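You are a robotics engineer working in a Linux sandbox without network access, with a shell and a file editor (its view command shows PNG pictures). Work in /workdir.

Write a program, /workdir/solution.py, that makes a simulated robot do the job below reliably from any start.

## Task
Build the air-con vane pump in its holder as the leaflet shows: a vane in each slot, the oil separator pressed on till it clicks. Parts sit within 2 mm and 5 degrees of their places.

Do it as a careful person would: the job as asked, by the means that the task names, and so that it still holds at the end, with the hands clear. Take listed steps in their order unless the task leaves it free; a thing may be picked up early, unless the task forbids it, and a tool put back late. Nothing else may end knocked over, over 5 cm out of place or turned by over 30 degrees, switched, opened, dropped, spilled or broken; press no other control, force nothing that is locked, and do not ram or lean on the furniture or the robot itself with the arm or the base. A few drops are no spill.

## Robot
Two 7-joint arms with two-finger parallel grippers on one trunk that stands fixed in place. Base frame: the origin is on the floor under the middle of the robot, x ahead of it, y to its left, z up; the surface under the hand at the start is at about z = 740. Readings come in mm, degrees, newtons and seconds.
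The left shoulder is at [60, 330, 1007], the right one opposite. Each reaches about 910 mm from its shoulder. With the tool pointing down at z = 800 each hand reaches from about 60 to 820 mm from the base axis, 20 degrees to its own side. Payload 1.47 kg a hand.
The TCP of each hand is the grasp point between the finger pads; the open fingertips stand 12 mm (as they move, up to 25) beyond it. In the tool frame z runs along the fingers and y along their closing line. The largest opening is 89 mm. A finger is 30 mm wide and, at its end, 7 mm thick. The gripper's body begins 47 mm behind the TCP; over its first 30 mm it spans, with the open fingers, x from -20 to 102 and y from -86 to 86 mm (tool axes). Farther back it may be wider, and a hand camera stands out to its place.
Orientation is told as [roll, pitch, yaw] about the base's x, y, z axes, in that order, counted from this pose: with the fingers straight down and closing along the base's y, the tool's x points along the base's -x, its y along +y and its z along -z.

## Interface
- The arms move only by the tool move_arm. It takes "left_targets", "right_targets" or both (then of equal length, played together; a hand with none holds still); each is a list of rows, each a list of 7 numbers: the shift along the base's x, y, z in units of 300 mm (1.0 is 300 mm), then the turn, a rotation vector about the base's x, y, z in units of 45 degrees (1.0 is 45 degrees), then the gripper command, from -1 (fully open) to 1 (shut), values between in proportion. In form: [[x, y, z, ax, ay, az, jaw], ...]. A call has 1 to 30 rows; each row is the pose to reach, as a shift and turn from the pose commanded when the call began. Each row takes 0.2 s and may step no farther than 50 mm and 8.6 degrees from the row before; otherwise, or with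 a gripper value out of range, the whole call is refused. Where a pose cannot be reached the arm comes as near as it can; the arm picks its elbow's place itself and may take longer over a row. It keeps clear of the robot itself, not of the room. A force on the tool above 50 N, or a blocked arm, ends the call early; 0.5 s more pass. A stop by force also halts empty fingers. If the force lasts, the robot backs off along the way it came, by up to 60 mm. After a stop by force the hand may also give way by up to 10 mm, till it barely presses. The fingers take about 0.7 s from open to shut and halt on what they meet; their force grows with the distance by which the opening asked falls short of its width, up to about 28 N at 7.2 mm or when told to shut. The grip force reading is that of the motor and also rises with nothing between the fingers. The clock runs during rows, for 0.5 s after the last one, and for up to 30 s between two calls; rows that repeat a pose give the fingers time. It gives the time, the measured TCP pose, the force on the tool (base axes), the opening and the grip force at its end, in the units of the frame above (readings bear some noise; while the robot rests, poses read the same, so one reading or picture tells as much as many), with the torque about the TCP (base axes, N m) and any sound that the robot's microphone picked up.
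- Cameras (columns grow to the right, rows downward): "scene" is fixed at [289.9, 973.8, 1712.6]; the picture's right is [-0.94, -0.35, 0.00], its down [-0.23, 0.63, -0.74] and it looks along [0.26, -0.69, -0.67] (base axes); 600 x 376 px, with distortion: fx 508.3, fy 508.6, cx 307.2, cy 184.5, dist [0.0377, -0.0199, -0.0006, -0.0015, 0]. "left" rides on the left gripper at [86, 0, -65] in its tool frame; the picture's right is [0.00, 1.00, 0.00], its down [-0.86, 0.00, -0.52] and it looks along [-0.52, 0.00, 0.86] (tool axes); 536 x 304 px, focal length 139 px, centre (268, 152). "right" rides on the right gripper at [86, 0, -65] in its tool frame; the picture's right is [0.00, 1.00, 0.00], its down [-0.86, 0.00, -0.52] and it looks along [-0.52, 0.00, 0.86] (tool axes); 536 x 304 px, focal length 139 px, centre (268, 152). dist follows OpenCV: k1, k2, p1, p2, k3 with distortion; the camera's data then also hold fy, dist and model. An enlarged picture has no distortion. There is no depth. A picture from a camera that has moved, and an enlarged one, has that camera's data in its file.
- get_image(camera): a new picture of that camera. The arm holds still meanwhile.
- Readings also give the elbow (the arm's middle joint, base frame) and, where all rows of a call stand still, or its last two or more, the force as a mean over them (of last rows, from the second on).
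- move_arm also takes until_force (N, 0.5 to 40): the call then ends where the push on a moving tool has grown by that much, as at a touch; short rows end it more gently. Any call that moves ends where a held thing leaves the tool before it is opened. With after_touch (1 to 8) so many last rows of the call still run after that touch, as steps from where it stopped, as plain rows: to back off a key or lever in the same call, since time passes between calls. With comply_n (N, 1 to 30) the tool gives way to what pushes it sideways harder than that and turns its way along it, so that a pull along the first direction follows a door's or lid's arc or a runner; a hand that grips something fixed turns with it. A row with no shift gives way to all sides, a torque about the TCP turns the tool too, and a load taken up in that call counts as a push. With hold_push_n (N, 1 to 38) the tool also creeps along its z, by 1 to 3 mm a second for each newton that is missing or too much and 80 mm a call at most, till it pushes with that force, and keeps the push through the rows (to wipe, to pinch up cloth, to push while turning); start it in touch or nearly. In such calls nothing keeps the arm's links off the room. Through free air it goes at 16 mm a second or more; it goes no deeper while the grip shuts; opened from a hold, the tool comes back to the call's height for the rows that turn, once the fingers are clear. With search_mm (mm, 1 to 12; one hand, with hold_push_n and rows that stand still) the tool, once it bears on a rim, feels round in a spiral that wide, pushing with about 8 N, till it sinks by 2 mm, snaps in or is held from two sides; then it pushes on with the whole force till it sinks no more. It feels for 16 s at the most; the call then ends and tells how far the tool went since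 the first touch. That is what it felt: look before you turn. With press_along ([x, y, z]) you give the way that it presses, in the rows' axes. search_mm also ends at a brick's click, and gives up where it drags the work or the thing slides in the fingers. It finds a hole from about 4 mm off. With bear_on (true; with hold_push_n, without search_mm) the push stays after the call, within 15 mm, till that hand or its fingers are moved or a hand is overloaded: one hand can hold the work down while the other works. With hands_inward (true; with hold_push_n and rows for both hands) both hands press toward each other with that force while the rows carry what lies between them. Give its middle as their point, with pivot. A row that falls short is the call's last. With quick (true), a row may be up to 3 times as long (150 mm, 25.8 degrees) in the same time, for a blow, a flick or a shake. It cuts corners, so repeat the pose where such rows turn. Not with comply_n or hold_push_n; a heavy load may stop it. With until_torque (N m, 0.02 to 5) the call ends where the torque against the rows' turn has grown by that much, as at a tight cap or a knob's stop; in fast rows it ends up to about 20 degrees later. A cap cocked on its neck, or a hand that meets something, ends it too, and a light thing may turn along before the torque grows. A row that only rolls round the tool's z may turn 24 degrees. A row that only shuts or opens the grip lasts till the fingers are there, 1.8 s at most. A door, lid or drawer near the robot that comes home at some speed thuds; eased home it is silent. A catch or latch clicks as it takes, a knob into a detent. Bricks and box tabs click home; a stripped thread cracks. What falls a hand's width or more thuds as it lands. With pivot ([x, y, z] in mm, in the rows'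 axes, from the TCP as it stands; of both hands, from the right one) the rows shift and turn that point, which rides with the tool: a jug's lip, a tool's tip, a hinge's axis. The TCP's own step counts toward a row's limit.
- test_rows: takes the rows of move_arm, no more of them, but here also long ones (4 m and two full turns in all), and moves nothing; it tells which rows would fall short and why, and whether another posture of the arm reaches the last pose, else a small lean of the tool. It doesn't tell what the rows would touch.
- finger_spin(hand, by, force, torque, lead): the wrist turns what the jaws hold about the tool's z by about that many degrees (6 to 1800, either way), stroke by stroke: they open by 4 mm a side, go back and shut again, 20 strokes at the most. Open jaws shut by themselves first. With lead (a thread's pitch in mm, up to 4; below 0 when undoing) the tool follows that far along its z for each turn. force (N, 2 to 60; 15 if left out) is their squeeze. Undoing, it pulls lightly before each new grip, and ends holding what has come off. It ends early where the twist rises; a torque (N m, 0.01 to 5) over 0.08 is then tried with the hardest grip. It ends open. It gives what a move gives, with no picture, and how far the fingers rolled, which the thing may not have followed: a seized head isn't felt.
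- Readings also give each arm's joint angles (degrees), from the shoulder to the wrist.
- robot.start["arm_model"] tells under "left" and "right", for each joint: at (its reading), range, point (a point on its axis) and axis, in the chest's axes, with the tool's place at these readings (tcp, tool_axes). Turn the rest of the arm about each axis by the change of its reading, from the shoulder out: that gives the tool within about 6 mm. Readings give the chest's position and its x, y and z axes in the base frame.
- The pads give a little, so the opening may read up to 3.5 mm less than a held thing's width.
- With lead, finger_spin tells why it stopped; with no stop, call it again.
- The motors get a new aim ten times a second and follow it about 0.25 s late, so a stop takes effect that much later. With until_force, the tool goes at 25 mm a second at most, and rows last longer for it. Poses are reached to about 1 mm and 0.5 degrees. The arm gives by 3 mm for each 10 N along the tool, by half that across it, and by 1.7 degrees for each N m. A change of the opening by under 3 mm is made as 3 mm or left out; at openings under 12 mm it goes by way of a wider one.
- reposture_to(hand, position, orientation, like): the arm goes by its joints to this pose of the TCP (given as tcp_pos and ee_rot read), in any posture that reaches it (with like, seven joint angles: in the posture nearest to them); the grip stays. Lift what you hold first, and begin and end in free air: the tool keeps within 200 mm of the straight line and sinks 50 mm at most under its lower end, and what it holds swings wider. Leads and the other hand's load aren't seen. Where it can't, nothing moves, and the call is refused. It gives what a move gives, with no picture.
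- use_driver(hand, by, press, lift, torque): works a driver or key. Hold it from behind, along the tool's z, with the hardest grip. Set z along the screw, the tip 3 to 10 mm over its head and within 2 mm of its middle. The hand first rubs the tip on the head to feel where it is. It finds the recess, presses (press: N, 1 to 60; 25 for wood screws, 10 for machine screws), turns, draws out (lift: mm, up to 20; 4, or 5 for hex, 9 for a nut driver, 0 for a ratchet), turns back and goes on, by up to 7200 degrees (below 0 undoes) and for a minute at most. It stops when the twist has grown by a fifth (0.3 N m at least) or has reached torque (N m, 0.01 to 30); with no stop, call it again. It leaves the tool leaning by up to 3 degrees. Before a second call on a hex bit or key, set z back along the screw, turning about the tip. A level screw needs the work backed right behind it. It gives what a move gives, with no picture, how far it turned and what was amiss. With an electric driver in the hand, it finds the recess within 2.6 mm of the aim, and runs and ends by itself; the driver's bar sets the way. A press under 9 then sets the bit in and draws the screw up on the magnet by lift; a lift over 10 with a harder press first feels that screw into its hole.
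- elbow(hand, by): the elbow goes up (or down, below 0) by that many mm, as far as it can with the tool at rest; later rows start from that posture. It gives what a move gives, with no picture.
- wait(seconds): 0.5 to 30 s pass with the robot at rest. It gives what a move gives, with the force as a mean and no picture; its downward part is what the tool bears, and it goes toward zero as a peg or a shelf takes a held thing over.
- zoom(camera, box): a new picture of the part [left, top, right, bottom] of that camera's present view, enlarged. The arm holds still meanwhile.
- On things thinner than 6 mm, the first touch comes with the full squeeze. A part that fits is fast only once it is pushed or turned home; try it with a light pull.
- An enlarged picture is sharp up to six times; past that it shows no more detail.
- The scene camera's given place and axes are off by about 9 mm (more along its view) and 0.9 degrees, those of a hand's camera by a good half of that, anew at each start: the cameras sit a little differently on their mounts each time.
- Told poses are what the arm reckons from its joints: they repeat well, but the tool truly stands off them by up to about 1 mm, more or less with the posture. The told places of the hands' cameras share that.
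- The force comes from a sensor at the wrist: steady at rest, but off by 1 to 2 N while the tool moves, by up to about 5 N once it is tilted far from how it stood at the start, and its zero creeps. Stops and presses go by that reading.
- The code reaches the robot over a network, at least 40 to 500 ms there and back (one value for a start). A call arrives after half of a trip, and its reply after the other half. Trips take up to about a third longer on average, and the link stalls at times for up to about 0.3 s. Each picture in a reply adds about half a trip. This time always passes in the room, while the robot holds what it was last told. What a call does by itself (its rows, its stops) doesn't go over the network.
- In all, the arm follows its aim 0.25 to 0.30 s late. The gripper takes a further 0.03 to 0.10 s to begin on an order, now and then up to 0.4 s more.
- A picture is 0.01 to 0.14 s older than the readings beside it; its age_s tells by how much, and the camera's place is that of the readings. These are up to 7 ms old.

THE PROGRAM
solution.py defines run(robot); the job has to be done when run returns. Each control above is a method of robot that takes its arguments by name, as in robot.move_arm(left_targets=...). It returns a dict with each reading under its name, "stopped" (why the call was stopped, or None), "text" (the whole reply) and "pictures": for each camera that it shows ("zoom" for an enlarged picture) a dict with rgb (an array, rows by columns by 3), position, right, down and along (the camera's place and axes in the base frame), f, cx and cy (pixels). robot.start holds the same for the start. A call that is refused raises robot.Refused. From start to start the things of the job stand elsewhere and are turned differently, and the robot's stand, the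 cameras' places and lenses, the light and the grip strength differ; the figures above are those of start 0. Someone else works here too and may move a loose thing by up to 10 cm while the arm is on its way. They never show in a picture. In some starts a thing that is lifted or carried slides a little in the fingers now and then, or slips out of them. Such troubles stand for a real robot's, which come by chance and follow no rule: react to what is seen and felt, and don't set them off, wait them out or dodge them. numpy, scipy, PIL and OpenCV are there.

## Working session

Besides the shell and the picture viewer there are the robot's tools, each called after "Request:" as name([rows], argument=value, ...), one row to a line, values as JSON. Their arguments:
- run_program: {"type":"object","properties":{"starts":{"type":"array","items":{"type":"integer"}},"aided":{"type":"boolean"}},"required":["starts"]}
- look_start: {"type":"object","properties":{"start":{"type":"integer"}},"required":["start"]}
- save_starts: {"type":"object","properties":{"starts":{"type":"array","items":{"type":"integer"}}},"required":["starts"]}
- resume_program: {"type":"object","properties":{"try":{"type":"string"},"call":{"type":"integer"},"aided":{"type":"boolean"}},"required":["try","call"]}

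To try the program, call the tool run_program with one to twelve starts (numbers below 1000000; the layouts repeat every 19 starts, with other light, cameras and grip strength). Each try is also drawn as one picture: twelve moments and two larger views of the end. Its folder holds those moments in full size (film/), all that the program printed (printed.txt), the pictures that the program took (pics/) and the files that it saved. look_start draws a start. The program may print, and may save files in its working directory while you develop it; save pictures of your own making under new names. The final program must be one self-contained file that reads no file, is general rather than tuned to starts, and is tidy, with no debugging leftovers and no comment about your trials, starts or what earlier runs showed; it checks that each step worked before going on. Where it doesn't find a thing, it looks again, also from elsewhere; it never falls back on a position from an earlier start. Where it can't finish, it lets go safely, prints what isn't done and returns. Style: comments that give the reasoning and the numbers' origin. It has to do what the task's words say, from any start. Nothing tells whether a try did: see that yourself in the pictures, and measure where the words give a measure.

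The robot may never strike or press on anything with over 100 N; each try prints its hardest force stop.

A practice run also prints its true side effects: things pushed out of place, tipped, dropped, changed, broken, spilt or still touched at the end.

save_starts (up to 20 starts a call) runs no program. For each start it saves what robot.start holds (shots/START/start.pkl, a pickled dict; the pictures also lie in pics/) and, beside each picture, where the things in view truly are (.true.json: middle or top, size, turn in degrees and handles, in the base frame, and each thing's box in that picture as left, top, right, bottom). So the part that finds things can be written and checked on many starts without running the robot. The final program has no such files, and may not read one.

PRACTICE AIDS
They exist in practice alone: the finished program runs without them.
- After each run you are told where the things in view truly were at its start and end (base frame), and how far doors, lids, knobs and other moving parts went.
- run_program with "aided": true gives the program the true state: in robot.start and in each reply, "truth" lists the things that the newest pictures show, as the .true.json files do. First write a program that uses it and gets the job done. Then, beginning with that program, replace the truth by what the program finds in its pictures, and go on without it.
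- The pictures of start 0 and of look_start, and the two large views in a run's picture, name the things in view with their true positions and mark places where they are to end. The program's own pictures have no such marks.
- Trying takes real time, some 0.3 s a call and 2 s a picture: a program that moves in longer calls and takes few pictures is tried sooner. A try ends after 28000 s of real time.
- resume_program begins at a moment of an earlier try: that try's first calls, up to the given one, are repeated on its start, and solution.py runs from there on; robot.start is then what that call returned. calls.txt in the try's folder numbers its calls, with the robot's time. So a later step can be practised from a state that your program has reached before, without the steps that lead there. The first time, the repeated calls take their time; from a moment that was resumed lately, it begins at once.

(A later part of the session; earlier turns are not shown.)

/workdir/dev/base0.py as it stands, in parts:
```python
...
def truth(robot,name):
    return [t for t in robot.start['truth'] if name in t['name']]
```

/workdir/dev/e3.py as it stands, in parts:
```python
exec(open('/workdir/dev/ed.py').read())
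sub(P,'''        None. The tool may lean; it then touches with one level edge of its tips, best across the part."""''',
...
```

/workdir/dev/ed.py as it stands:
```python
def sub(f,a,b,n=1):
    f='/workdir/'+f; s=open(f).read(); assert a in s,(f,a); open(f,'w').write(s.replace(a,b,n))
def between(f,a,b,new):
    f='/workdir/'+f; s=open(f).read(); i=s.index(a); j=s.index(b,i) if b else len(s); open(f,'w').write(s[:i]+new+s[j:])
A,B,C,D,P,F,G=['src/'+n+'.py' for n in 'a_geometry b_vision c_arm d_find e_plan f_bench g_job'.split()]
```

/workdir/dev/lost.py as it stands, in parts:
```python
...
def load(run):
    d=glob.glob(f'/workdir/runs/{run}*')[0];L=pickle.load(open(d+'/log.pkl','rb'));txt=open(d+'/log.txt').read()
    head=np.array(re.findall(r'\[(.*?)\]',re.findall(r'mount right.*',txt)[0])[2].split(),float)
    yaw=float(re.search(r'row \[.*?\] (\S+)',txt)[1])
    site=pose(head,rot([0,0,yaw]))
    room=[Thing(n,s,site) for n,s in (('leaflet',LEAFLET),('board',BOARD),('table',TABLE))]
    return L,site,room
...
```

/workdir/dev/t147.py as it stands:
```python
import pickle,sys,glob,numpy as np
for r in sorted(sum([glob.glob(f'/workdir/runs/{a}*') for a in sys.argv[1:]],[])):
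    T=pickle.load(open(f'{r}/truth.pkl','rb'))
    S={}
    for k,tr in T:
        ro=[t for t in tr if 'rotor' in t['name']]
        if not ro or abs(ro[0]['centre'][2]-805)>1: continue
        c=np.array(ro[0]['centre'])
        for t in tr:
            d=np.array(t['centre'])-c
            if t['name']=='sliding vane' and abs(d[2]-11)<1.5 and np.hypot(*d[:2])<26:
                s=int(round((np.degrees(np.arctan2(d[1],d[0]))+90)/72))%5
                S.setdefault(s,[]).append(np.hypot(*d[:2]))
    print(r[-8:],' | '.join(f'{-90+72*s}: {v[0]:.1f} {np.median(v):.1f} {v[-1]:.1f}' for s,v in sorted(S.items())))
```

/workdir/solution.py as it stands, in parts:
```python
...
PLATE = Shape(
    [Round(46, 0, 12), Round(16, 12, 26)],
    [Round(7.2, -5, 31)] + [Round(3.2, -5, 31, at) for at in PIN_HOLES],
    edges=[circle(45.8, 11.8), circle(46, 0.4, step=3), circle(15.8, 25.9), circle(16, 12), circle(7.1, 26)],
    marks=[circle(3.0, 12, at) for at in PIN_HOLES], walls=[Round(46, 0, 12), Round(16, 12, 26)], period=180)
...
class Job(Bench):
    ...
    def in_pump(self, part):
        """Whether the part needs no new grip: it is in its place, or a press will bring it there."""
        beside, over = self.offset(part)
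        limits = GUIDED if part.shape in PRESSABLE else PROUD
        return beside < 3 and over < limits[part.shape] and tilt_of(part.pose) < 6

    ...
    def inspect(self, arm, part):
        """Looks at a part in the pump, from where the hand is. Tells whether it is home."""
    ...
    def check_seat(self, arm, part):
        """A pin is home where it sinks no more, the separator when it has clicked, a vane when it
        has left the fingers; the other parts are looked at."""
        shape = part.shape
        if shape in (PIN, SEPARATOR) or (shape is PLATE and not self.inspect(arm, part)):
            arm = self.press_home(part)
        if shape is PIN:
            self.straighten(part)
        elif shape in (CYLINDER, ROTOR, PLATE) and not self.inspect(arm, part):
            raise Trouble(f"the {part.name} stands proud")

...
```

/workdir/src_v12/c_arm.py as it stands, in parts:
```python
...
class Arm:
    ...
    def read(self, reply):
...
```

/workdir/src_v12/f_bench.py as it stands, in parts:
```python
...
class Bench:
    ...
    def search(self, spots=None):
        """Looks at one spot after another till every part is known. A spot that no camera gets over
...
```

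Request:
run_program(starts=[187,193,195,192,183,162,180,186,172,165], aided=true)

```text
start 187: the program ran to its end; ended at 931 s after 553 calls; force stops 0; side effects: none; picture: runs/060_start187/film.png
truly, at the start (base frame, mm): dowel pin middle [527.0, 205.0, 779.0], turned -90.0 degrees; dowel pin middle [582.0, 205.0, 779.0], turned -90.0 degrees; oval-bore cylinder middle [497.0, 341.0, 770.0], turned -151.0 degrees; slotted rotor middle [494.0, -12.0, 799.0], turned 91.0 degrees; sliding vane middle [547.0, -10.0, 770.0], turned -90.0 degrees; sliding vane middle [547.0, -48.0, 770.0], turned -90.0 degrees; sliding vane middle [547.0, -86.0, 770.0], turned -90.0 degrees; sliding vane middle [547.0, -124.0, 770.0], turned -90.0 degrees; sliding vane middle [547.0, -162.0, 770.0], turned -90.0 degrees; compressor rear plate middle [465.0, -181.0, 763.0], turned 14.0 degrees; oil separator middle [654.0, -41.0, 770.0], turned 170.0 degrees; compressor front head middle [597.0, 90.0, 776.0], turned -90.0 degrees; red work board middle [627.0, 90.0, 766.0], turned -90.0 degrees
truly, at the end (base frame, mm): dowel pin middle [636.0, 90.0, 816.0], turned -106.0 degrees; oval-bore cylinder middle [598.0, 90.0, 816.0], turned -90.0 degrees; slotted rotor middle [598.0, 90.0, 805.0], turned 127.0 degrees; sliding vane middle [607.0, 104.0, 816.0], turned -125.0 degrees; sliding vane middle [598.0, 73.0, 816.0], turned -89.0 degrees; sliding vane middle [615.0, 85.0, 816.0], turned -17.0 degrees; compressor rear plate middle [598.0, 90.0, 847.0], turned -90.0 degrees; oil separator middle [598.0, 90.0, 864.0], turned 170.0 degrees; yellow patch lead middle [556.0, 840.0, 742.0]
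The pump is built.

start 193: the program ran to its end; ended at 1360 s after 699 calls; force stops 0; side effects: none; picture: runs/060_start193/film.png
truly, at the start (base frame, mm): dowel pin middle [577.0, 155.0, 779.0], turned -90.0 degrees; dowel pin middle [632.0, 155.0, 779.0], turned -90.0 degrees; oval-bore cylinder middle [647.0, 245.0, 770.0], turned 168.0 degrees; slotted rotor middle [782.0, 142.0, 799.0], turned -144.0 degrees; sliding vane middle [597.0, -60.0, 770.0], turned -90.0 degrees; sliding vane middle [597.0, -98.0, 770.0], turned -90.0 degrees; sliding vane middle [597.0, -136.0, 770.0], turned -90.0 degrees; sliding vane middle [597.0, -174.0, 770.0], turned -90.0 degrees; sliding vane middle [597.0, -212.0, 770.0], turned -90.0 degrees; compressor rear plate middle [524.0, -123.0, 764.0], turned -167.0 degrees; oil separator middle [617.0, -275.0, 758.0], turned -49.0 degrees; compressor front head middle [647.0, 40.0, 776.0], turned -90.0 degrees; red work board middle [677.0, 40.0, 766.0], turned -90.0 degrees
truly, at the end (base frame, mm): dowel pin middle [685.0, 40.0, 816.0], turned -105.0 degrees; oval-bore cylinder middle [647.0, 40.0, 816.0], turned 90.0 degrees; slotted rotor middle [647.0, 40.0, 805.0], turned -162.0 degrees; sliding vane middle [663.0, 34.0, 816.0], turned 162.0 degrees; sliding vane middle [657.0, 54.0, 816.0], turned -126.0 degrees; sliding vane middle [637.0, 54.0, 816.0], turned -54.0 degrees; sliding vane middle [631.0, 34.0, 816.0], turned -162.0 degrees; sliding vane middle [647.0, 23.0, 816.0], turned -90.0 degrees; compressor rear plate middle [647.0, 40.0, 847.0], turned -89.0 degrees; oil separator middle [647.0, 40.0, 864.0], turned -34.0 degrees; yellow patch lead middle [605.0, 790.0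, 742.0]
The pump is built.

start 195: the program ran to its end; ended at 910 s after 538 calls; force stops 0; side effects: none; picture: runs/060_start195/film.png
truly, at the start (base frame, mm): dowel pin middle [577.0, 105.0, 779.0], turned -90.0 degrees; dowel pin middle [632.0, 105.0, 779.0], turned -90.0 degrees; oval-bore cylinder middle [776.0, 234.0, 770.0], turned 91.0 degrees; slotted rotor middle [510.0, 83.0, 787.0], turned 116.0 degrees; sliding vane middle [597.0, -110.0, 770.0], turned -90.0 degrees; sliding vane middle [597.0, -148.0, 770.0], turned -90.0 degrees; sliding vane middle [597.0, -186.0, 770.0], turned -90.0 degrees; sliding vane middle [597.0, -224.0, 770.0], turned -90.0 degrees; sliding vane middle [597.0, -262.0, 770.0], turned -90.0 degrees; compressor rear plate middle [546.0, -341.0, 753.0], turned -73.0 degrees; oil separator middle [552.0, -210.0, 770.0], turned 132.0 degrees; compressor front head middle [647.0, -10.0, 776.0], turned -90.0 degrees; red work board middle [677.0, -10.0, 766.0], turned -90.0 degrees
truly, at the end (base frame, mm): dowel pin middle [684.0, -9.0, 816.0], turned -89.0 degrees; oval-bore cylinder middle [646.0, -10.0, 816.0], turned 90.0 degrees; slotted rotor middle [646.0, -9.0, 805.0], turned 126.0 degrees; sliding vane middle [656.0, 4.0, 816.0], turned -126.0 degrees; sliding vane middle [636.0, 4.0, 816.0], turned -54.0 degrees; sliding vane middle [630.0, -15.0, 816.0], turned -163.0 degrees; sliding vane middle [646.0, -27.0, 816.0], turned -90.0 degrees; sliding vane middle [663.0, -15.0, 816.0], turned -18.0 degrees; compressor rear plate middle [646.0, -9.0, 847.0], turned -89.0 degrees; oil separator middle [646.0, -9.0, 864.0], turned 147.0 degrees; yellow patch lead middle [605.0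, 740.0, 742.0]; yellow banana plug middle [738.0, 714.0, 746.0], turned 90.0 degrees
The pump is built.

start 192: the program ran to its end; ended at 1110 s after 570 calls; force stops 0; side effects: none; picture: runs/060_start192/film.png
truly, at the start (base frame, mm): dowel pin middle [527.0, 205.0, 779.0], turned -90.0 degrees; dowel pin middle [582.0, 205.0, 779.0], turned -90.0 degrees; oval-bore cylinder middle [469.0, 128.0, 768.0], turned 27.0 degrees; slotted rotor middle [747.0, 177.0, 799.0], turned -129.0 degrees; sliding vane middle [547.0, -10.0, 770.0], turned -90.0 degrees; sliding vane middle [547.0, -48.0, 770.0], turned -90.0 degrees; sliding vane middle [547.0, -86.0, 770.0], turned -90.0 degrees; sliding vane middle [547.0, -124.0, 770.0], turned -90.0 degrees; sliding vane middle [547.0, -162.0, 770.0], turned -90.0 degrees; compressor rear plate middle [474.0, -192.0, 763.0], turned 173.0 degrees; oil separator middle [666.0, -200.0, 765.0], turned 28.0 degrees; compressor front head middle [597.0, 90.0, 776.0], turned -90.0 degrees; red work board middle [627.0, 90.0, 766.0], turned -90.0 degrees
truly, at the end (base frame, mm): dowel pin middle [634.0, 90.0, 816.0], turned -106.0 degrees; oval-bore cylinder middle [596.0, 90.0, 816.0], turned 90.0 degrees; slotted rotor middle [596.0, 90.0, 805.0], turned -163.0 degrees; compressor rear plate middle [596.0, 90.0, 847.0], turned -90.0 degrees; oil separator middle [596.0, 90.0, 864.0], turned 94.0 degrees; yellow patch lead middle [555.0, 840.0, 742.0]
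The pump is built.

start 183: the program ran to its end; ended at 1101 s after 703 calls; force stops 0; side effects: none; picture: runs/060_start183/film.png
truly, at the start (base frame, mm): dowel pin middle [527.0, 155.0, 779.0], turned -90.0 degrees; dowel pin middle [582.0, 155.0, 779.0], turned -90.0 degrees; oval-bore cylinder middle [461.0, 64.0, 767.0], turned -60.0 degrees; slotted rotor middle [733.0, 204.0, 799.0], turned -131.0 degrees; sliding vane middle [547.0, -60.0, 770.0], turned -90.0 degrees; sliding vane middle [547.0, -98.0, 770.0], turned -90.0 degrees; sliding vane middle [547.0, -136.0, 770.0], turned -90.0 degrees; sliding vane middle [547.0, -174.0, 770.0], turned -90.0 degrees; sliding vane middle [547.0, -212.0, 770.0], turned -90.0 degrees; compressor rear plate middle [472.0, -130.0, 764.0], turned 17.0 degrees; oil separator middle [647.0, 138.0, 770.0], turned 167.0 degrees; compressor front head middle [597.0, 40.0, 776.0], turned -90.0 degrees; red work board middle [627.0, 40.0, 766.0], turned -90.0 degrees
truly, at the end (base frame, mm): dowel pin middle [559.0, 41.0, 816.0], turned -105.0 degrees; dowel pin middle [635.0, 39.0, 816.0], turned -106.0 degrees; oval-bore cylinder middle [597.0, 40.0, 816.0], turned -91.0 degrees; slotted rotor middle [597.0, 40.0, 805.0], turned -162.0 degrees; compressor rear plate middle [597.0, 40.0, 847.0], turned 89.0 degrees; oil separator middle [597.0, 40.0, 864.0], turned 151.0 degrees; yellow patch lead middle [555.0, 790.0, 742.0]; yellow banana plug middle [688.0, 764.0, 746.0], turned 90.0 degrees
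The pump is built.

start 162: the program ran to its end; ended at 1231 s after 652 calls; force stops 0; side effects: none; picture: runs/060_start162/film.png
truly, at the start (base frame, mm): dowel pin middle [577.0, 155.0, 779.0], turned -90.0 degrees; dowel pin middle [632.0, 155.0, 779.0], turned -90.0 degrees; oval-bore cylinder middle [563.0, 290.0, 770.0], turned 121.0 degrees; slotted rotor middle [667.0, -112.0, 799.0], turned -18.0 degrees; sliding vane middle [597.0, -60.0, 770.0], turned -90.0 degrees; sliding vane middle [597.0, -98.0, 770.0], turned -90.0 degrees; sliding vane middle [597.0, -136.0, 770.0], turned -90.0 degrees; sliding vane middle [597.0, -174.0, 770.0], turned -90.0 degrees; sliding vane middle [597.0, -212.0, 770.0], turned -90.0 degrees; compressor rear plate middle [773.0, -129.0, 765.0], turned 76.0 degrees; oil separator middle [742.0, -228.0, 770.0], turned -132.0 degrees; compressor front head middle [647.0, 40.0, 776.0], turned -90.0 degrees; red work board middle [677.0, 40.0, 766.0], turned -90.0 degrees
truly, at the end (base frame, mm): dowel pin middle [686.0, 41.0, 816.0], turned -89.0 degrees; oval-bore cylinder middle [648.0, 41.0, 816.0], turned 90.0 degrees; slotted rotor middle [648.0, 41.0, 805.0], turned -18.0 degrees; sliding vane middle [658.0, 54.0, 816.0], turned -126.0 degrees; sliding vane middle [638.0, 54.0, 816.0], turned -55.0 degrees; sliding vane middle [630.0, 35.0, 816.0], turned -163.0 degrees; sliding vane middle [648.0, 23.0, 816.0], turned -90.0 degrees; sliding vane middle [664.0, 35.0, 816.0], turned -18.0 degrees; compressor rear plate middle [648.0, 41.0, 847.0], turned 90.0 degrees; oil separator middle [648.0, 41.0, 864.0], turned -120.0 degrees; yellow patch lead middle [605.0, 790.0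, 742.0]
The pump is built.

start 180: the program ran to its end; ended at 1059 s after 614 calls; force stops 0; side effects: none; picture: runs/060_start180/film.png
truly, at the start (base frame, mm): dowel pin middle [627.0, 255.0, 779.0], turned -90.0 degrees; dowel pin middle [682.0, 255.0, 779.0], turned -90.0 degrees; oval-bore cylinder middle [690.0, 362.0, 770.0], turned 137.0 degrees; slotted rotor middle [825.0, 347.0, 799.0], turned 126.0 degrees; sliding vane middle [647.0, 40.0, 770.0], turned -90.0 degrees; sliding vane middle [647.0, 2.0, 770.0], turned -90.0 degrees; sliding vane middle [647.0, -36.0, 770.0], turned -90.0 degrees; sliding vane middle [647.0, -74.0, 770.0], turned -90.0 degrees; sliding vane middle [647.0, -112.0, 770.0], turned -90.0 degrees; compressor rear plate middle [727.0, -200.0, 753.0], turned -120.0 degrees; oil separator middle [538.0, 21.0, 758.0], turned -48.0 degrees; compressor front head middle [697.0, 140.0, 776.0], turned -90.0 degrees
truly, at the end (base frame, mm): dowel pin middle [735.0, 141.0, 816.0], turned -105.0 degrees; oval-bore cylinder middle [697.0, 140.0, 816.0], turned 90.0 degrees; slotted rotor middle [697.0, 140.0, 805.0], turned 124.0 degrees; sliding vane middle [688.0, 154.0, 816.0], turned -56.0 degrees; sliding vane middle [680.0, 135.0, 816.0], turned 16.0 degrees; sliding vane middle [697.0, 123.0, 816.0], turned -92.0 degrees; sliding vane middle [714.0, 134.0, 816.0], turned -20.0 degrees; compressor rear plate middle [697.0, 140.0, 847.0], turned -90.0 degrees; oil separator middle [697.0, 140.0, 864.0], turned -34.0 degrees
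The pump is built.

start 186: the program ran to its end; ended at 1274 s after 688 calls; force stops 0; side effects: none; picture: runs/060_start186/film.png
truly, at the start (base frame, mm): dowel pin middle [577.0, 105.0, 779.0], turned -90.0 degrees; dowel pin middle [632.0, 105.0, 779.0], turned -90.0 degrees; oval-bore cylinder middle [492.0, 170.0, 765.0], turned -14.0 degrees; slotted rotor middle [773.0, -143.0, 799.0], turned -107.0 degrees; sliding vane middle [597.0, -110.0, 770.0], turned -90.0 degrees; sliding vane middle [597.0, -148.0, 770.0], turned -90.0 degrees; sliding vane middle [597.0, -186.0, 770.0], turned -90.0 degrees; sliding vane middle [597.0, -224.0, 770.0], turned -90.0 degrees; sliding vane middle [597.0, -262.0, 770.0], turned -90.0 degrees; compressor rear plate middle [733.0, -303.0, 762.0], turned 26.0 degrees; oil separator middle [480.0, -179.0, 758.0], turned -18.0 degrees; compressor front head middle [647.0, -10.0, 776.0], turned -90.0 degrees
truly, at the end (base frame, mm): dowel pin middle [608.0, -10.0, 816.0], turned -105.0 degrees; dowel pin middle [684.0, -10.0, 816.0], turned -90.0 degrees; oval-bore cylinder middle [646.0, -10.0, 816.0], turned -89.0 degrees; sliding vane middle [629.0, -15.0, 816.0], turned -162.0 degrees; compressor rear plate middle [646.0, -10.0, 847.0], turned 90.0 degrees; oil separator middle [646.0, -10.0, 864.0], turned -33.0 degrees; yellow patch lead middle [605.0, 740.0, 742.0]; yellow banana plug middle [738.0, 714.0, 746.0], turned 90.0 degrees
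The pump is built.

start 172: the program ran to its end; ended at 1029 s after 560 calls; force stops 0; side effects: none; picture: runs/060_start172/film.png
truly, at the start (base frame, mm): oval-bore cylinder middle [735.0, 358.0, 770.0], turned 78.0 degrees; slotted rotor middle [844.0, 243.0, 799.0], turned 30.0 degrees; sliding vane middle [647.0, -10.0, 770.0], turned -90.0 degrees; sliding vane middle [647.0, -48.0, 770.0], turned -90.0 degrees; sliding vane middle [647.0, -86.0, 770.0], turned -90.0 degrees; sliding vane middle [647.0, -124.0, 770.0], turned -90.0 degrees; sliding vane middle [647.0, -162.0, 770.0], turned -90.0 degrees; compressor rear plate middle [819.0, -8.0, 765.0], turned -149.0 degrees; oil separator middle [614.0, -252.0, 758.0], turned 45.0 degrees
truly, at the end (base frame, mm): dowel pin middle [658.0, 90.0, 816.0], turned -106.0 degrees; dowel pin middle [734.0, 90.0, 816.0], turned -91.0 degrees; oval-bore cylinder middle [696.0, 90.0, 816.0], turned 90.0 degrees; sliding vane middle [707.0, 105.0, 816.0], turned 54.0 degrees; sliding vane middle [687.0, 104.0, 816.0], turned -55.0 degrees; sliding vane middle [680.0, 85.0, 816.0], turned 16.0 degrees; sliding vane middle [696.0, 73.0, 816.0], turned -91.0 degrees; sliding vane middle [712.0, 85.0, 816.0], turned -18.0 degrees; compressor rear plate middle [696.0, 90.0, 847.0], turned -90.0 degrees; oil separator middle [696.0, 90.0, 864.0], turned 30.0 degrees
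The pump is built.

start 165: the program ran to its end; ended at 922 s after 599 calls; force stops 0; side effects: none; picture: runs/060_start165/film.png
truly, at the start (base frame, mm): dowel pin middle [527.0, 205.0, 779.0], turned -90.0 degrees; dowel pin middle [582.0, 205.0, 779.0], turned -90.0 degrees; oval-bore cylinder middle [460.0, 308.0, 767.0], turned 160.0 degrees; slotted rotor middle [687.0, 137.0, 799.0], turned 74.0 degrees; sliding vane middle [547.0, -10.0, 770.0], turned -90.0 degrees; sliding vane middle [547.0, -48.0, 770.0], turned -90.0 degrees; sliding vane middle [547.0, -86.0, 770.0], turned -90.0 degrees; sliding vane middle [547.0, -124.0, 770.0], turned -90.0 degrees; sliding vane middle [547.0, -162.0, 770.0], turned -90.0 degrees; compressor rear plate middle [633.0, -141.0, 765.0], turned -97.0 degrees; oil separator middle [400.0, -103.0, 758.0], turned -58.0 degrees; compressor front head middle [597.0, 90.0, 776.0], turned -90.0 degrees; red work board middle [627.0, 90.0, 766.0], turned -90.0 degrees
truly, at the end (base frame, mm): dowel pin middle [560.0, 91.0, 816.0], turned -105.0 degrees; dowel pin middle [636.0, 89.0, 816.0], turned -90.0 degrees; oval-bore cylinder middle [598.0, 90.0, 816.0], turned 89.0 degrees; slotted rotor middle [598.0, 90.0, 805.0], turned 53.0 degrees; sliding vane middle [614.0, 84.0, 816.0], turned -19.0 degrees; sliding vane middle [608.0, 104.0, 816.0], turned -128.0 degrees; sliding vane middle [588.0, 104.0, 816.0], turned -55.0 degrees; sliding vane middle [581.0, 85.0, 816.0], turned 17.0 degrees; sliding vane middle [597.0, 73.0, 816.0], turned -91.0 degrees; compressor rear plate middle [598.0, 90.0, 847.0], turned -91.0 degrees; oil separator middle [598.0, 90.0, 864.0], turned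 -112.0 degrees; yellow patch lead middle [556.0, 840.0, 742.0]
The pump is built.
```

```bash
cd /workdir; cp -r src src_v13; python3 dev/t147.py 060; cat runs/060*/log.txt | grep "TROUBLE" | sed 's/.*TROUBLE//; s/vane [0-9]/vane/; s/pin [0-9]/pin/' | sort | uniq -c; cat runs/060*/log.txt | grep -B1 " inward" | grep " down " | sed 's/.*down \[//' | awk '{printf "%.0f\n", $3}' | sort -n | uniq -c | tr '\n' ' '; echo;  cat runs/060*/log.txt | grep -c " dropped"
```

```text
start162 -90: 18.0 18.0 18.0 | -18: 17.1 17.1 17.1 | 54: 16.6 16.6 16.4 | 126: 17.2 17.2 16.4 | 198: 18.7 19.0 19.0
start165 -90: 17.0 17.0 17.0 | -18: 18.0 17.1 17.1 | 54: 17.8 17.2 17.2 | 126: 16.6 17.2 17.2 | 198: 17.7 17.7 17.7
start172 -90: 17.0 17.0 17.0 | -18: 16.8 15.8 16.8 | 54: 18.6 18.0 18.6 | 126: 17.2 17.2 16.6 | 198: 17.7 17.7 16.8
start180 -90: 17.0 17.0 17.0 | -18: 18.0 18.0 18.0 | 54: 17.8 17.8 17.8 | 126: 16.6 16.6 16.6 | 198: 17.7 17.7 17.7
start183 -90: 17.0 17.0 17.0 | -18: 17.7 18.0 17.7 | 54: 17.8 17.2 17.2 | 126: 17.2 17.2 17.8 | 198: 16.8 16.8 17.7
start186 -90: 16.0 16.0 16.0 | -18: 17.7 17.7 17.7 | 54: 17.2 17.2 17.2 | 126: 17.2 17.2 17.2 | 198: 17.7 17.7 16.8
start187 -90: 17.0 17.0 17.0 | -18: 17.7 17.7 17.7 | 54: 16.6 16.6 16.6 | 126: 17.2 17.8 17.8 | 198: 16.8 16.8 16.8
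start192 -90: 17.0 16.0 16.0 | -18: 18.7 18.7 18.7 | 54: 17.2 17.2 17.8 | 126: 17.2 16.6 16.6 | 198: 17.7 16.8 16.8
start193 -90: 17.0 17.0 17.0 | -18: 17.7 17.1 17.1 | 54: 17.8 17.2 17.2 | 126: 17.2 17.2 17.2 | 198: 17.7 17.4 17.1
start195 -90: 18.0 18.0 18.0 | -18: 18.0 18.0 18.0 | 54: 17.2 16.4 16.4 | 126: 17.2 16.4 16.4 | 198: 16.8 17.1 17.1
      1  no hand can take the vane as it lies
      1  the cylinder has slipped out of the fingers
      1  the fingers met something on their way to the vane
      1  the oil separator has slipped out of the fingers
      1  the rear plate doesn't go home
      1  the rear plate doesn't go in
      1  the rear plate has slipped out of the fingers
      1  the rotor has slipped out of the fingers
      4  the vane has slipped out of the fingers
      2 9       1 10       5 11      11 12       4 13       5 14       1 15       1 16       2 17       7 18       2 19       4 20       1 21       2 22       1 23       1 25 
50
```

```bash
cd /workdir; f=$(grep -l "doesn't go home" runs/060*/log.txt); echo $f; grep -B24 -A12 "doesn't go home" $f | grep -v "\] press " | cut -c1-170; cat > dev/t155.py <<'E'
import pickle,sys,glob,re,numpy as np
out={}
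for r in sorted(glob.glob(f'/workdir/runs/{sys.argv[1]}*')):
    T=dict(pickle.load(open(f'{r}/truth.pkl','rb')))
    last=None
    for l in open(f'{r}/log.txt'):
        m=re.search(r'v(\d+)\] down \[(.*?)\]',l)
        if m: last=(int(m[1]),float(m[2].split()[2]))
        if '] dropped' in l:
            tr=T[last[0]]; c=np.array([t for t in tr if 'rotor' in t['name']][0]['centre'])
            for t in tr:
                d=np.array(t['centre'])-c
                if t['name']=='sliding vane' and np.hypot(*d[:2])<26 and d[2]>14:
                    out.setdefault(-90+72*(int(round((np.degrees(np.arctan2(d[1],d[0]))+90)/72))%5),[]).append(round(last[1]))
print(out)
E
python3 dev/t155.py 060
```

```text
runs/060_start193/log.txt
[1136s c574 v87] down [-1.2  -0.33  7.77  0.13 -0.08 -0.22] [-1.6  0.9 -0.8] short 7.77
[1138s c575 v87] down [-0.5  -0.83  7.77  0.14 -0.18 -0.22] [-2.1  1.4 -0.2] short 7.77
[1145s c580 v87] down [ 1.3  -0.09  7.57 -0.07  0.22  0.27] [ 1.8 -0.1 -1.4] short 7.57
[1147s c581 v87] down [ 1.3  -0.09  7.57 -0.07  0.02  0.27] [ 1.2  0.4 -1.5] short 7.57
[1149s c582 v87] down [ 1.3  -0.29  7.57 -0.16 -0.28  0.27] [-0.7  1.2  0.3] short 7.57
[1156s c587 v87] down [-0.32  0.79  6.67 -0.06 -0.28  0.27] [ 0.7  0.4 -1.5] short 6.67
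[1157s c588 v87] down [-0.02  0.69  6.67 -0.06 -0.28  0.27] [-0.1  0.6 -1.6] short 6.67
[1159s c589 v87] down [ 0.08  0.69  6.67 -0.06 -0.28  0.27] [-0.4  0.9 -0.1] short 6.67
[1165s c594 v88] pump [ 0.34 -0.56  0.    0.    0.    0.05] 0.53
[1165s c594 v88] inspect rear plate [ 0.1   0.06  8.72  0.11 -0.15  1.07] 0.71
[1170s c597 v89] pump [ 0.15  0.39  0.    0.    0.   -0.  ] 0.61
[1178s c602 v89] touch [ 0.26 -0.25  9.03  0.1  -0.   -0.1 ]
[1204s c614 v89] pressed [9.03 9.03 9.03 9.03 8.93 8.53 8.53 8.53 8.53 8.43 8.63 8.63] False
[1206s c616 v89] TROUBLE the rear plate doesn't go home
[1213s c620 v90] measure rear plate [646.8   39.37 842.94] [   0.      0.   -171.61] 0.94
[1213s c620 v90] plan rear plate left [ 0.    0.   38.45] 0.00 0 32
[1219s c623 v91] measure rear plate [647.07  39.23 842.99] [  -0.     -0.   -171.31] 0.87
[1232s c631 v91] gripped rear plate 31.90 32 [0.3 1.  0.7]
[1234s c632 v91] lifted 31.90 [ 0.3  0.4 -2.4]
[1238s c636 v92] in hand [ 0.25 -0.1   0.04 -0.01 -0.03 -0.57] 0.34 31.90 [ 0.3  0.4 -2.2]
[1238s c636 v92] free [-0.56  0.05  2.63  0.1   0.52 -3.99] 0.78
[1241s c638 v93] pump [-0.22  0.33  0.05  0.    0.    1.21] 0.64
[1250s c643 v93] down [ 0.49  0.15 -0.55  0.01  0.38  0.06] [-1.7  1.9  3.8] short -0.55
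[1256s c648 v94] pump [ 0.27  0.02 -0.01  0.    0.    0.14] 0.79
[1256s c648 v94] inspect rear plate [-0.05  0.01  0.18 -0.16  0.03  0.36] 0.87
[1259s c650 v95] pump [-0.01  0.01 -0.02  0.    0.    0.09] 0.81
{54: [13, 12, 23, 11, 14, 9, 12, 12, 16, 10], 126: [11, 13, 14, 12, 12, 12, 12, 14, 11, 12], 198: [18, 20, 25, 17, 17, 18, 19, 22, 20, 21], -90: [13, 11, 14, 14, 12, 12, 9, 11, 15, 12], -18: [20, 18, 13, 18, 19, 18, 22, 18, 18, 20]}
```

```bash
cd /workdir; python3 - <<'E'
import glob,re
for f in sorted(glob.glob('runs/0[3-6]*/log.txt')):
    L=open(f).read().split('\n')
    for i,l in enumerate(L):
        m=re.search(r'inspect rear plate \[(.*?)\]',l)
        if m and float(m[1].split()[2])>2:
            nx=[x for x in L[i:i+30] if 'pressed' in x][:1]
            print(f[5:17],m[1].split()[2],nx[0].split('pressed')[1][-60:] if nx else '')
E
```

```text
031_start141 3.02  -0.35 -0.35 -0.35 -0.35 -0.35 -0.35 -0.35 -0.45 -0.35] True
037_start170 3.95 -0.6 -0.6 -0.6 -0.7 -0.7 -0.7 -0.7 -0.7 -0.7 -0.7 -0.7] True
037_start171 4.55  -0.97 -0.97 -0.97 -0.97 -0.97 -0.97 -0.97 -0.97 -0.97] True
060_start193 8.72 .03 9.03 9.03 8.93 8.53 8.53 8.53 8.53 8.43 8.63 8.63] False
```

```bash
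cd /workdir; python3 - <<'E'
exec(open('dev/ed.py').read())
sub(G,"(shape is PLATE and not self.inspect(arm, part)):","(shape is PLATE and not self.inspect(arm, part) and self.in_pump(part)):")
E
rm -rf src_v13; cp -r src src_v13; python3 dev/final.py; cp solution.py dev/final_v13.py; md5sum solution.py; diff dev/final_v12.py solution.py | grep '^>' | cut -c1-130; grep -nE "note\(|open\(|pickle|truth" solution.py | head; awk 'length>120' solution.py | wc -l
```

```text
unused global WOOD
2440 lines; over 120: 0 longest 120
c35db9eafa032038faceb80b09978579  solution.py
>     _, deepest, high = GRIPS[shape]
>     kinds = [(deepest, tilt, 0.45) for tilt in range(0, 17 if shape is CYLINDER else 57, 8)]
>     if shape is VANE:
>         # Held by its top 7 mm, which the pads then have to cover well, a vane has less far to fall.
>         kinds += [(high - 7, tilt, 0.7) for tilt in (0, 8, 16)]
>     for low, tilt, least in kinds:
>         face = np.array([(x, z) for x in across for z in np.linspace(low, high, 16)])
>             if contact > least:
>         """(cost, how early to let go). A vane falls the last of its way, as the fingers can't follow
>         it into the slot; the shorter the fall, the less it hops."""
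>         heights = np.arange(10, 31, 2) if self.part.shape is VANE else [0]
>         for early in heights:
>                 options.append((1.5 * (early - heights[0]) + 3 * max(4 - room, 0) + 3 * max(early - 24, 0), early))
>     def aim_for(self, part):
>         """The pose in which the part is put in. A falling vane that lands on its inner corner first
>         hops outward, by 3 mm where the oval bore leaves room. There it goes in leaning outward by
>         3 degrees, which is more than it turns as it falls; it then tips inward as it lands."""
>         place = self.place_of(part)
>         roomy = part.shape is VANE and abs(place[:3, 0] @ self.head.pose[:3, 1]) > 0.55
>         return place @ pose([0, 0, 0], rot([0, 3 * roomy, 0]))
> 
>         """That pose, in all turns that make no difference."""
>         return [self.aim_for(part) @ spun(angle) for angle in range(0, 360, period)]
>         goal = turned_like(shape, self.aim_for(part), plan.goal)
>                 part.pose = turned_like(shape, self.place_of(part), goal)
>         """Slides the vane to the inner end of its slot. That it stops there shows that it is in.
>         The push is then taken off, as it would tip the vane when the fingers open. With its joints'
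>         friction, the arm has to go back by 0.7 mm for each newton."""
>         before, inward, push = arm.force, -self.place_of(arm.held)[:3, 0], 0.0
>         for step in range(4):
>             if push < 1.3 and (step < 3 or push > 0.6):
>                 arm.straight(shifted(arm.aim, 1.2 * inward))
>                 push = (before - arm.force) @ inward
>         if push < 1.3:
>             return False
>             if push > 0.7:
>                 arm.straight(shifted(arm.aim, -0.7 * min(push, 2) * inward))
>                 push = (before - arm.force) @ inward
>         return True
>         if shape in (PIN, SEPARATOR) or (shape is PLATE and not self.inspect(arm, part) and self.in_pump(part)):
0
```

Request:
run_program(starts=[197,198,199,200,201,202,203,204,205,206])

```text
start 197: the program ran to its end; ended at 918 s after 520 calls; force stops 0; side effects: none; picture: runs/061_start197/film.png
truly, at the start (base frame, mm): dowel pin middle [527.0, 55.0, 779.0], turned -90.0 degrees; dowel pin middle [582.0, 55.0, 779.0], turned -90.0 degrees; oval-bore cylinder middle [547.0, 187.0, 770.0], turned -144.0 degrees; slotted rotor middle [613.0, -179.0, 799.0], turned 48.0 degrees; sliding vane middle [547.0, -160.0, 770.0], turned -90.0 degrees; sliding vane middle [547.0, -198.0, 770.0], turned -90.0 degrees; sliding vane middle [547.0, -236.0, 770.0], turned -90.0 degrees; sliding vane middle [547.0, -274.0, 770.0], turned -90.0 degrees; sliding vane middle [547.0, -312.0, 770.0], turned -90.0 degrees; compressor rear plate middle [588.0, -397.0, 753.0], turned -133.0 degrees; oil separator middle [715.0, -216.0, 770.0], turned -88.0 degrees; compressor front head middle [597.0, -60.0, 776.0], turned -90.0 degrees; red work board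 middle [627.0, -60.0, 766.0], turned -90.0 degrees
truly, at the end (base frame, mm): dowel pin middle [635.0, -60.0, 816.0], turned -104.0 degrees; oval-bore cylinder middle [597.0, -59.0, 816.0], turned -90.0 degrees; slotted rotor middle [597.0, -59.0, 805.0], turned 53.0 degrees; sliding vane middle [579.0, -65.0, 816.0], turned -164.0 degrees; sliding vane middle [597.0, -76.0, 816.0], turned -91.0 degrees; sliding vane middle [613.0, -65.0, 816.0], turned -18.0 degrees; compressor rear plate middle [597.0, -59.0, 847.0], turned -90.0 degrees; oil separator middle [597.0, -59.0, 864.0], turned -74.0 degrees; yellow patch lead middle [556.0, 690.0, 742.0]; yellow banana plug middle [688.0, 664.0, 746.0], turned 90.0 degrees; yellow banana plug middle [688.0, 716.0, 746.0], turned 90.0 degrees
The pump is built.

start 198: the program ran to its end; ended at 1805 s after 791 calls; force stops 0; side effects: none; picture: runs/061_start198/film.png
truly, at the start (base frame, mm): dowel pin middle [577.0, 55.0, 779.0], turned -90.0 degrees; dowel pin middle [632.0, 55.0, 779.0], turned -90.0 degrees; oval-bore cylinder middle [636.0, 175.0, 770.0], turned 45.0 degrees; slotted rotor middle [538.0, -10.0, 799.0], turned -175.0 degrees; sliding vane middle [597.0, -160.0, 770.0], turned -90.0 degrees; sliding vane middle [597.0, -198.0, 770.0], turned -90.0 degrees; sliding vane middle [597.0, -236.0, 770.0], turned -90.0 degrees; sliding vane middle [597.0, -274.0, 770.0], turned -90.0 degrees; sliding vane middle [597.0, -312.0, 770.0], turned -90.0 degrees; compressor rear plate middle [722.0, -185.0, 765.0], turned -90.0 degrees; oil separator middle [699.0, -311.0, 770.0], turned -61.0 degrees
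truly, at the end (base frame, mm): dowel pin middle [685.0, -60.0, 816.0], turned -105.0 degrees; oval-bore cylinder middle [647.0, -60.0, 816.0], turned 89.0 degrees; slotted rotor middle [647.0, -60.0, 805.0], turned -163.0 degrees; compressor rear plate middle [647.0, -60.0, 847.0], turned -91.0 degrees; oil separator middle [647.0, -60.0, 864.0], turned -35.0 degrees; yellow patch lead middle [605.0, 690.0, 742.0]; yellow banana plug middle [738.0, 664.0, 746.0], turned 90.0 degrees; yellow banana plug middle [738.0, 716.0, 746.0], turned 90.0 degrees
The pump is built.

start 199: the program ran to its end; ended at 905 s after 574 calls; force stops 0; side effects: none; picture: runs/061_start199/film.png
truly, at the start (base frame, mm): dowel pin middle [627.0, 255.0, 779.0], turned -90.0 degrees; dowel pin middle [682.0, 255.0, 779.0], turned -90.0 degrees; oval-bore cylinder middle [690.0, 362.0, 770.0], turned 137.0 degrees; slotted rotor middle [825.0, 347.0, 799.0], turned 126.0 degrees; sliding vane middle [647.0, 40.0, 770.0], turned -90.0 degrees; sliding vane middle [647.0, 2.0, 770.0], turned -90.0 degrees; sliding vane middle [647.0, -36.0, 770.0], turned -90.0 degrees; sliding vane middle [647.0, -74.0, 770.0], turned -90.0 degrees; sliding vane middle [647.0, -112.0, 770.0], turned -90.0 degrees; compressor rear plate middle [727.0, -200.0, 753.0], turned -120.0 degrees; oil separator middle [538.0, 21.0, 758.0], turned -48.0 degrees
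truly, at the end (base frame, mm): dowel pin middle [735.0, 141.0, 816.0], turned -90.0 degrees; oval-bore cylinder middle [697.0, 141.0, 816.0], turned 90.0 degrees; slotted rotor middle [697.0, 141.0, 805.0], turned 124.0 degrees; compressor rear plate middle [697.0, 141.0, 847.0], turned -90.0 degrees; oil separator middle [697.0, 141.0, 864.0], turned -5.0 degrees
The pump is built.

start 200: the program ran to its end; ended at 37 s after 21 calls; force stops 0; side effects: none; picture: runs/061_start200/film.png
truly, at the start (base frame, mm): dowel pin middle [577.0, 155.0, 779.0], turned -90.0 degrees; dowel pin middle [632.0, 155.0, 779.0], turned -90.0 degrees; oval-bore cylinder middle [563.0, 290.0, 770.0], turned 121.0 degrees; slotted rotor middle [667.0, -112.0, 799.0], turned -18.0 degrees; sliding vane middle [597.0, -60.0, 770.0], turned -90.0 degrees; sliding vane middle [597.0, -98.0, 770.0], turned -90.0 degrees; sliding vane middle [597.0, -136.0, 770.0], turned -90.0 degrees; sliding vane middle [597.0, -174.0, 770.0], turned -90.0 degrees; sliding vane middle [597.0, -212.0, 770.0], turned -90.0 degrees; compressor rear plate middle [773.0, -129.0, 765.0], turned 76.0 degrees; oil separator middle [742.0, -228.0, 770.0], turned -132.0 degrees; compressor front head middle [647.0, 40.0, 776.0], turned -90.0 degrees; red work board middle [677.0, 40.0, 766.0], turned -90.0 degrees
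truly, at the end (base frame, mm): dowel pin middle [577.0, 155.0, 779.0], turned -90.0 degrees; dowel pin middle [632.0, 155.0, 779.0], turned -90.0 degrees; oval-bore cylinder middle [563.0, 290.0, 770.0], turned 121.0 degrees; slotted rotor middle [667.0, -112.0, 799.0], turned -18.0 degrees; sliding vane middle [597.0, -60.0, 770.0], turned -90.0 degrees; sliding vane middle [597.0, -98.0, 770.0], turned -90.0 degrees; sliding vane middle [597.0, -136.0, 770.0], turned -90.0 degrees; sliding vane middle [597.0, -174.0, 770.0], turned -90.0 degrees; sliding vane middle [597.0, -212.0, 770.0], turned -90.0 degrees; compressor rear plate middle [773.0, -129.0, 765.0], turned 76.0 degrees; oil separator middle [742.0, -228.0, 770.0], turned -132.0 degrees; yellow patch lead middle [606.0, 790.0, 742.0]; compressor front head middle [647.0, 40.0, 776.0], turned -90.0 degrees
Stopped: the red board isn't to be seen.
Not fitted: dowel pin 1, dowel pin 2, cylinder, rotor, vane 1, vane 2, vane 3, vane 4, vane 5, rear plate, oil separator.

start 201: the program ran to its end; ended at 1130 s after 618 calls; force stops 0; side effects: none; picture: runs/061_start201/film.png
truly, at the start (base frame, mm): dowel pin middle [577.0, 155.0, 779.0], turned -90.0 degrees; dowel pin middle [632.0, 155.0, 779.0], turned -90.0 degrees; oval-bore cylinder middle [536.0, 260.0, 770.0], turned 117.0 degrees; slotted rotor middle [790.0, 264.0, 799.0], turned 145.0 degrees; sliding vane middle [597.0, -60.0, 770.0], turned -90.0 degrees; sliding vane middle [597.0, -98.0, 770.0], turned -90.0 degrees; sliding vane middle [597.0, -136.0, 770.0], turned -90.0 degrees; sliding vane middle [597.0, -174.0, 770.0], turned -90.0 degrees; sliding vane middle [597.0, -212.0, 770.0], turned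 -90.0 degrees; compressor rear plate middle [678.0, -246.0, 763.0], turned -123.0 degrees; oil separator middle [541.0, 44.0, 770.0], turned 111.0 degrees; compressor front head middle [647.0, 40.0, 776.0], turned -90.0 degrees; red work board middle [677.0, 40.0, 766.0], turned -90.0 degrees
truly, at the end (base frame, mm): dowel pin middle [685.0, 40.0, 816.0], turned -105.0 degrees; oval-bore cylinder middle [648.0, 40.0, 816.0], turned 90.0 degrees; slotted rotor middle [648.0, 40.0, 805.0], turned 125.0 degrees; sliding vane middle [664.0, 34.0, 816.0], turned -19.0 degrees; sliding vane middle [658.0, 54.0, 816.0], turned -127.0 degrees; sliding vane middle [638.0, 54.0, 816.0], turned -54.0 degrees; sliding vane middle [631.0, 35.0, 816.0], turned -163.0 degrees; sliding vane middle [647.0, 22.0, 816.0], turned -91.0 degrees; compressor rear plate middle [648.0, 40.0, 847.0], turned -90.0 degrees; oil separator middle [648.0, 40.0, 864.0], turned 124.0 degrees; yellow patch lead middle [605.0, 790.0, 742.0]
The pump is built.

start 202: the program ran to its end; ended at 1102 s after 551 calls; force stops 0; side effects: none; picture: runs/061_start202/film.png
truly, at the start (base frame, mm): dowel pin middle [527.0, 155.0, 779.0], turned -90.0 degrees; dowel pin middle [582.0, 155.0, 779.0], turned -90.0 degrees; oval-bore cylinder middle [461.0, 64.0, 767.0], turned -60.0 degrees; slotted rotor middle [733.0, 204.0, 799.0], turned -131.0 degrees; sliding vane middle [547.0, -60.0, 770.0], turned -90.0 degrees; sliding vane middle [547.0, -98.0, 770.0], turned -90.0 degrees; sliding vane middle [547.0, -136.0, 770.0], turned -90.0 degrees; sliding vane middle [547.0, -174.0, 770.0], turned -90.0 degrees; sliding vane middle [547.0, -212.0, 770.0],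 turned -90.0 degrees; compressor rear plate middle [472.0, -130.0, 764.0], turned 17.0 degrees; oil separator middle [647.0, 138.0, 770.0], turned 167.0 degrees; compressor front head middle [597.0, 40.0, 776.0], turned -90.0 degrees; red work board middle [627.0, 40.0, 766.0], turned -90.0 degrees
truly, at the end (base frame, mm): dowel pin middle [635.0, 40.0, 816.0], turned -105.0 degrees; oval-bore cylinder middle [597.0, 40.0, 816.0], turned -90.0 degrees; slotted rotor middle [597.0, 40.0, 805.0], turned -162.0 degrees; sliding vane middle [613.0, 35.0, 816.0], turned -18.0 degrees; sliding vane middle [607.0, 54.0, 816.0], turned -126.0 degrees; sliding vane middle [587.0, 54.0, 816.0], turned -54.0 degrees; sliding vane middle [580.0, 34.0, 816.0], turned 18.0 degrees; sliding vane middle [597.0, 23.0, 816.0], turned -90.0 degrees; compressor rear plate middle [597.0, 40.0, 847.0], turned 90.0 degrees; oil separator middle [597.0, 40.0, 864.0], turned 153.0 degrees; yellow patch lead middle [555.0, 790.0, 742.0]; yellow banana plug middle [688.0, 764.0, 746.0], turned 90.0 degrees
The pump is built.

start 203: the program ran to its end; ended at 997 s after 584 calls; force stops 0; side effects: none; picture: runs/061_start203/film.png
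truly, at the start (base frame, mm): dowel pin middle [527.0, 205.0, 779.0], turned -90.0 degrees; dowel pin middle [582.0, 205.0, 779.0], turned -90.0 degrees; oval-bore cylinder middle [459.0, 308.0, 767.0], turned 160.0 degrees; slotted rotor middle [687.0, 137.0, 799.0], turned 75.0 degrees; sliding vane middle [547.0, -10.0, 770.0], turned -90.0 degrees; sliding vane middle [547.0, -48.0, 770.0], turned -90.0 degrees; sliding vane middle [547.0, -86.0, 770.0], turned -90.0 degrees; sliding vane middle [547.0, -162.0, 770.0], turned -90.0 degrees; compressor rear plate middle [633.0, -141.0, 765.0], turned -97.0 degrees; oil separator middle [400.0, -103.0, 758.0], turned -58.0 degrees; compressor front head middle [597.0, 90.0, 776.0], turned -90.0 degrees; red work board middle [627.0, 90.0, 766.0], turned -90.0 degrees
truly, at the end (base frame, mm): dowel pin middle [559.0, 89.0, 816.0], turned -104.0 degrees; dowel pin middle [635.0, 90.0, 816.0], turned -106.0 degrees; oval-bore cylinder middle [597.0, 90.0, 816.0], turned 91.0 degrees; slotted rotor middle [597.0, 90.0, 805.0], turned 55.0 degrees; compressor rear plate middle [597.0, 90.0, 847.0], turned -89.0 degrees; oil separator middle [597.0, 90.0, 864.0], turned -107.0 degrees; yellow patch lead middle [555.0, 840.0, 742.0]
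The pump is built.

start 204: the program ran to its end; ended at 1311 s after 616 calls; force stops 0; side effects: none; picture: runs/061_start204/film.png
truly, at the start (base frame, mm): dowel pin middle [527.0, 105.0, 779.0], turned -90.0 degrees; dowel pin middle [582.0, 105.0, 779.0], turned -90.0 degrees; oval-bore cylinder middle [695.0, 228.0, 770.0], turned 104.0 degrees; slotted rotor middle [734.0, 94.0, 799.0], turned 125.0 degrees; sliding vane middle [547.0, -110.0, 770.0], turned -90.0 degrees; sliding vane middle [547.0, -148.0, 770.0], turned -90.0 degrees; sliding vane middle [547.0, -186.0, 770.0], turned -90.0 degrees; sliding vane middle [547.0, -224.0, 770.0], turned -90.0 degrees; sliding vane middle [547.0, -262.0, 770.0], turned -90.0 degrees; compressor rear plate middle [459.0, -247.0, 762.0], turned 166.0 degrees; oil separator middle [442.0, -107.0, 758.0], turned -175.0 degrees; compressor front head middle [597.0, -10.0, 776.0], turned -90.0 degrees; red work board middle [627.0, -10.0, 766.0], turned -90.0 degrees
truly, at the end (base frame, mm): dowel pin middle [559.0, -11.0, 816.0], turned -105.0 degrees; dowel pin middle [635.0, -8.0, 816.0], turned -103.0 degrees; oval-bore cylinder middle [597.0, -9.0, 816.0], turned 92.0 degrees; slotted rotor middle [597.0, -9.0, 805.0], turned 127.0 degrees; compressor rear plate middle [597.0, -9.0, 847.0], turned 92.0 degrees; oil separator middle [597.0, -9.0, 864.0], turned 154.0 degrees; yellow patch lead middle [555.0, 740.0, 742.0]; yellow banana plug middle [688.0, 714.0, 746.0], turned 90.0 degrees; yellow banana plug middle [688.0, 766.0, 746.0], turned 90.0 degrees
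The pump is built.

start 205: the program ran to its end; ended at 970 s after 602 calls; force stops 0; side effects: none; picture: runs/061_start205/film.png
truly, at the start (base frame, mm): dowel pin middle [577.0, 105.0, 779.0], turned -90.0 degrees; dowel pin middle [632.0, 105.0, 779.0], turned -90.0 degrees; oval-bore cylinder middle [492.0, 170.0, 765.0], turned -14.0 degrees; slotted rotor middle [773.0, -143.0, 799.0], turned -107.0 degrees; sliding vane middle [597.0, -110.0, 770.0], turned -90.0 degrees; sliding vane middle [597.0, -148.0, 770.0], turned -90.0 degrees; sliding vane middle [597.0, -186.0, 770.0], turned -90.0 degrees; sliding vane middle [597.0, -224.0, 770.0], turned -90.0 degrees; sliding vane middle [597.0, -262.0, 770.0], turned -90.0 degrees; compressor rear plate middle [733.0, -303.0, 762.0], turned 26.0 degrees; oil separator middle [480.0, -179.0, 758.0], turned -18.0 degrees; compressor front head middle [647.0, -10.0, 776.0], turned -90.0 degrees; red work board middle [677.0, -10.0, 766.0], turned -90.0 degrees
truly, at the end (base frame, mm): dowel pin middle [609.0, -10.0, 816.0], turned -106.0 degrees; dowel pin middle [685.0, -11.0, 816.0], turned -91.0 degrees; oval-bore cylinder middle [647.0, -10.0, 816.0], turned -91.0 degrees; slotted rotor middle [647.0, -10.0, 805.0], turned -89.0 degrees; sliding vane middle [657.0, 4.0, 816.0], turned -126.0 degrees; sliding vane middle [636.0, 4.0, 816.0], turned -53.0 degrees; sliding vane middle [630.0, -16.0, 816.0], turned -161.0 degrees; sliding vane middle [647.0, -27.0, 816.0], turned -89.0 degrees; sliding vane middle [663.0, -15.0, 816.0], turned -17.0 degrees; compressor rear plate middle [647.0, -10.0, 847.0], turned 89.0 degrees; oil separator middle [647.0, -10.0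, 864.0], turned -19.0 degrees; yellow patch lead middle [605.0, 740.0, 742.0]; yellow banana plug middle [738.0, 714.0, 746.0], turned 90.0 degrees
The pump is built.

start 206: the program ran to its end; ended at 871 s after 544 calls; force stops 0; side effects: none; picture: runs/061_start206/film.png
truly, at the start (base frame, mm): dowel pin middle [527.0, 205.0, 779.0], turned -90.0 degrees; dowel pin middle [582.0, 205.0, 779.0], turned -90.0 degrees; oval-bore cylinder middle [497.0, 341.0, 770.0], turned -151.0 degrees; slotted rotor middle [494.0, -12.0, 799.0], turned 91.0 degrees; sliding vane middle [547.0, -10.0, 770.0], turned -90.0 degrees; sliding vane middle [547.0, -48.0, 770.0], turned -90.0 degrees; sliding vane middle [547.0, -86.0, 770.0], turned -90.0 degrees; sliding vane middle [547.0, -124.0, 770.0], turned -90.0 degrees; sliding vane middle [547.0, -162.0, 770.0], turned -90.0 degrees; compressor rear plate middle [465.0, -181.0, 763.0], turned 14.0 degrees; oil separator middle [654.0, -41.0, 770.0], turned 170.0 degrees; compressor front head middle [597.0, 90.0, 776.0], turned -90.0 degrees; red work board middle [627.0, 90.0, 766.0], turned -90.0 degrees
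truly, at the end (base frame, mm): dowel pin middle [635.0, 91.0, 816.0], turned -75.0 degrees; oval-bore cylinder middle [596.0, 90.0, 816.0], turned 90.0 degrees; slotted rotor middle [597.0, 91.0, 805.0], turned 125.0 degrees; sliding vane middle [607.0, 104.0, 816.0], turned -127.0 degrees; sliding vane middle [596.0, 73.0, 816.0], turned -92.0 degrees; sliding vane middle [613.0, 85.0, 816.0], turned -19.0 degrees; compressor rear plate middle [597.0, 91.0, 847.0], turned -90.0 degrees; oil separator middle [597.0, 91.0, 864.0], turned -175.0 degrees; yellow patch lead middle [556.0, 840.0, 742.0]
The pump is built.
```

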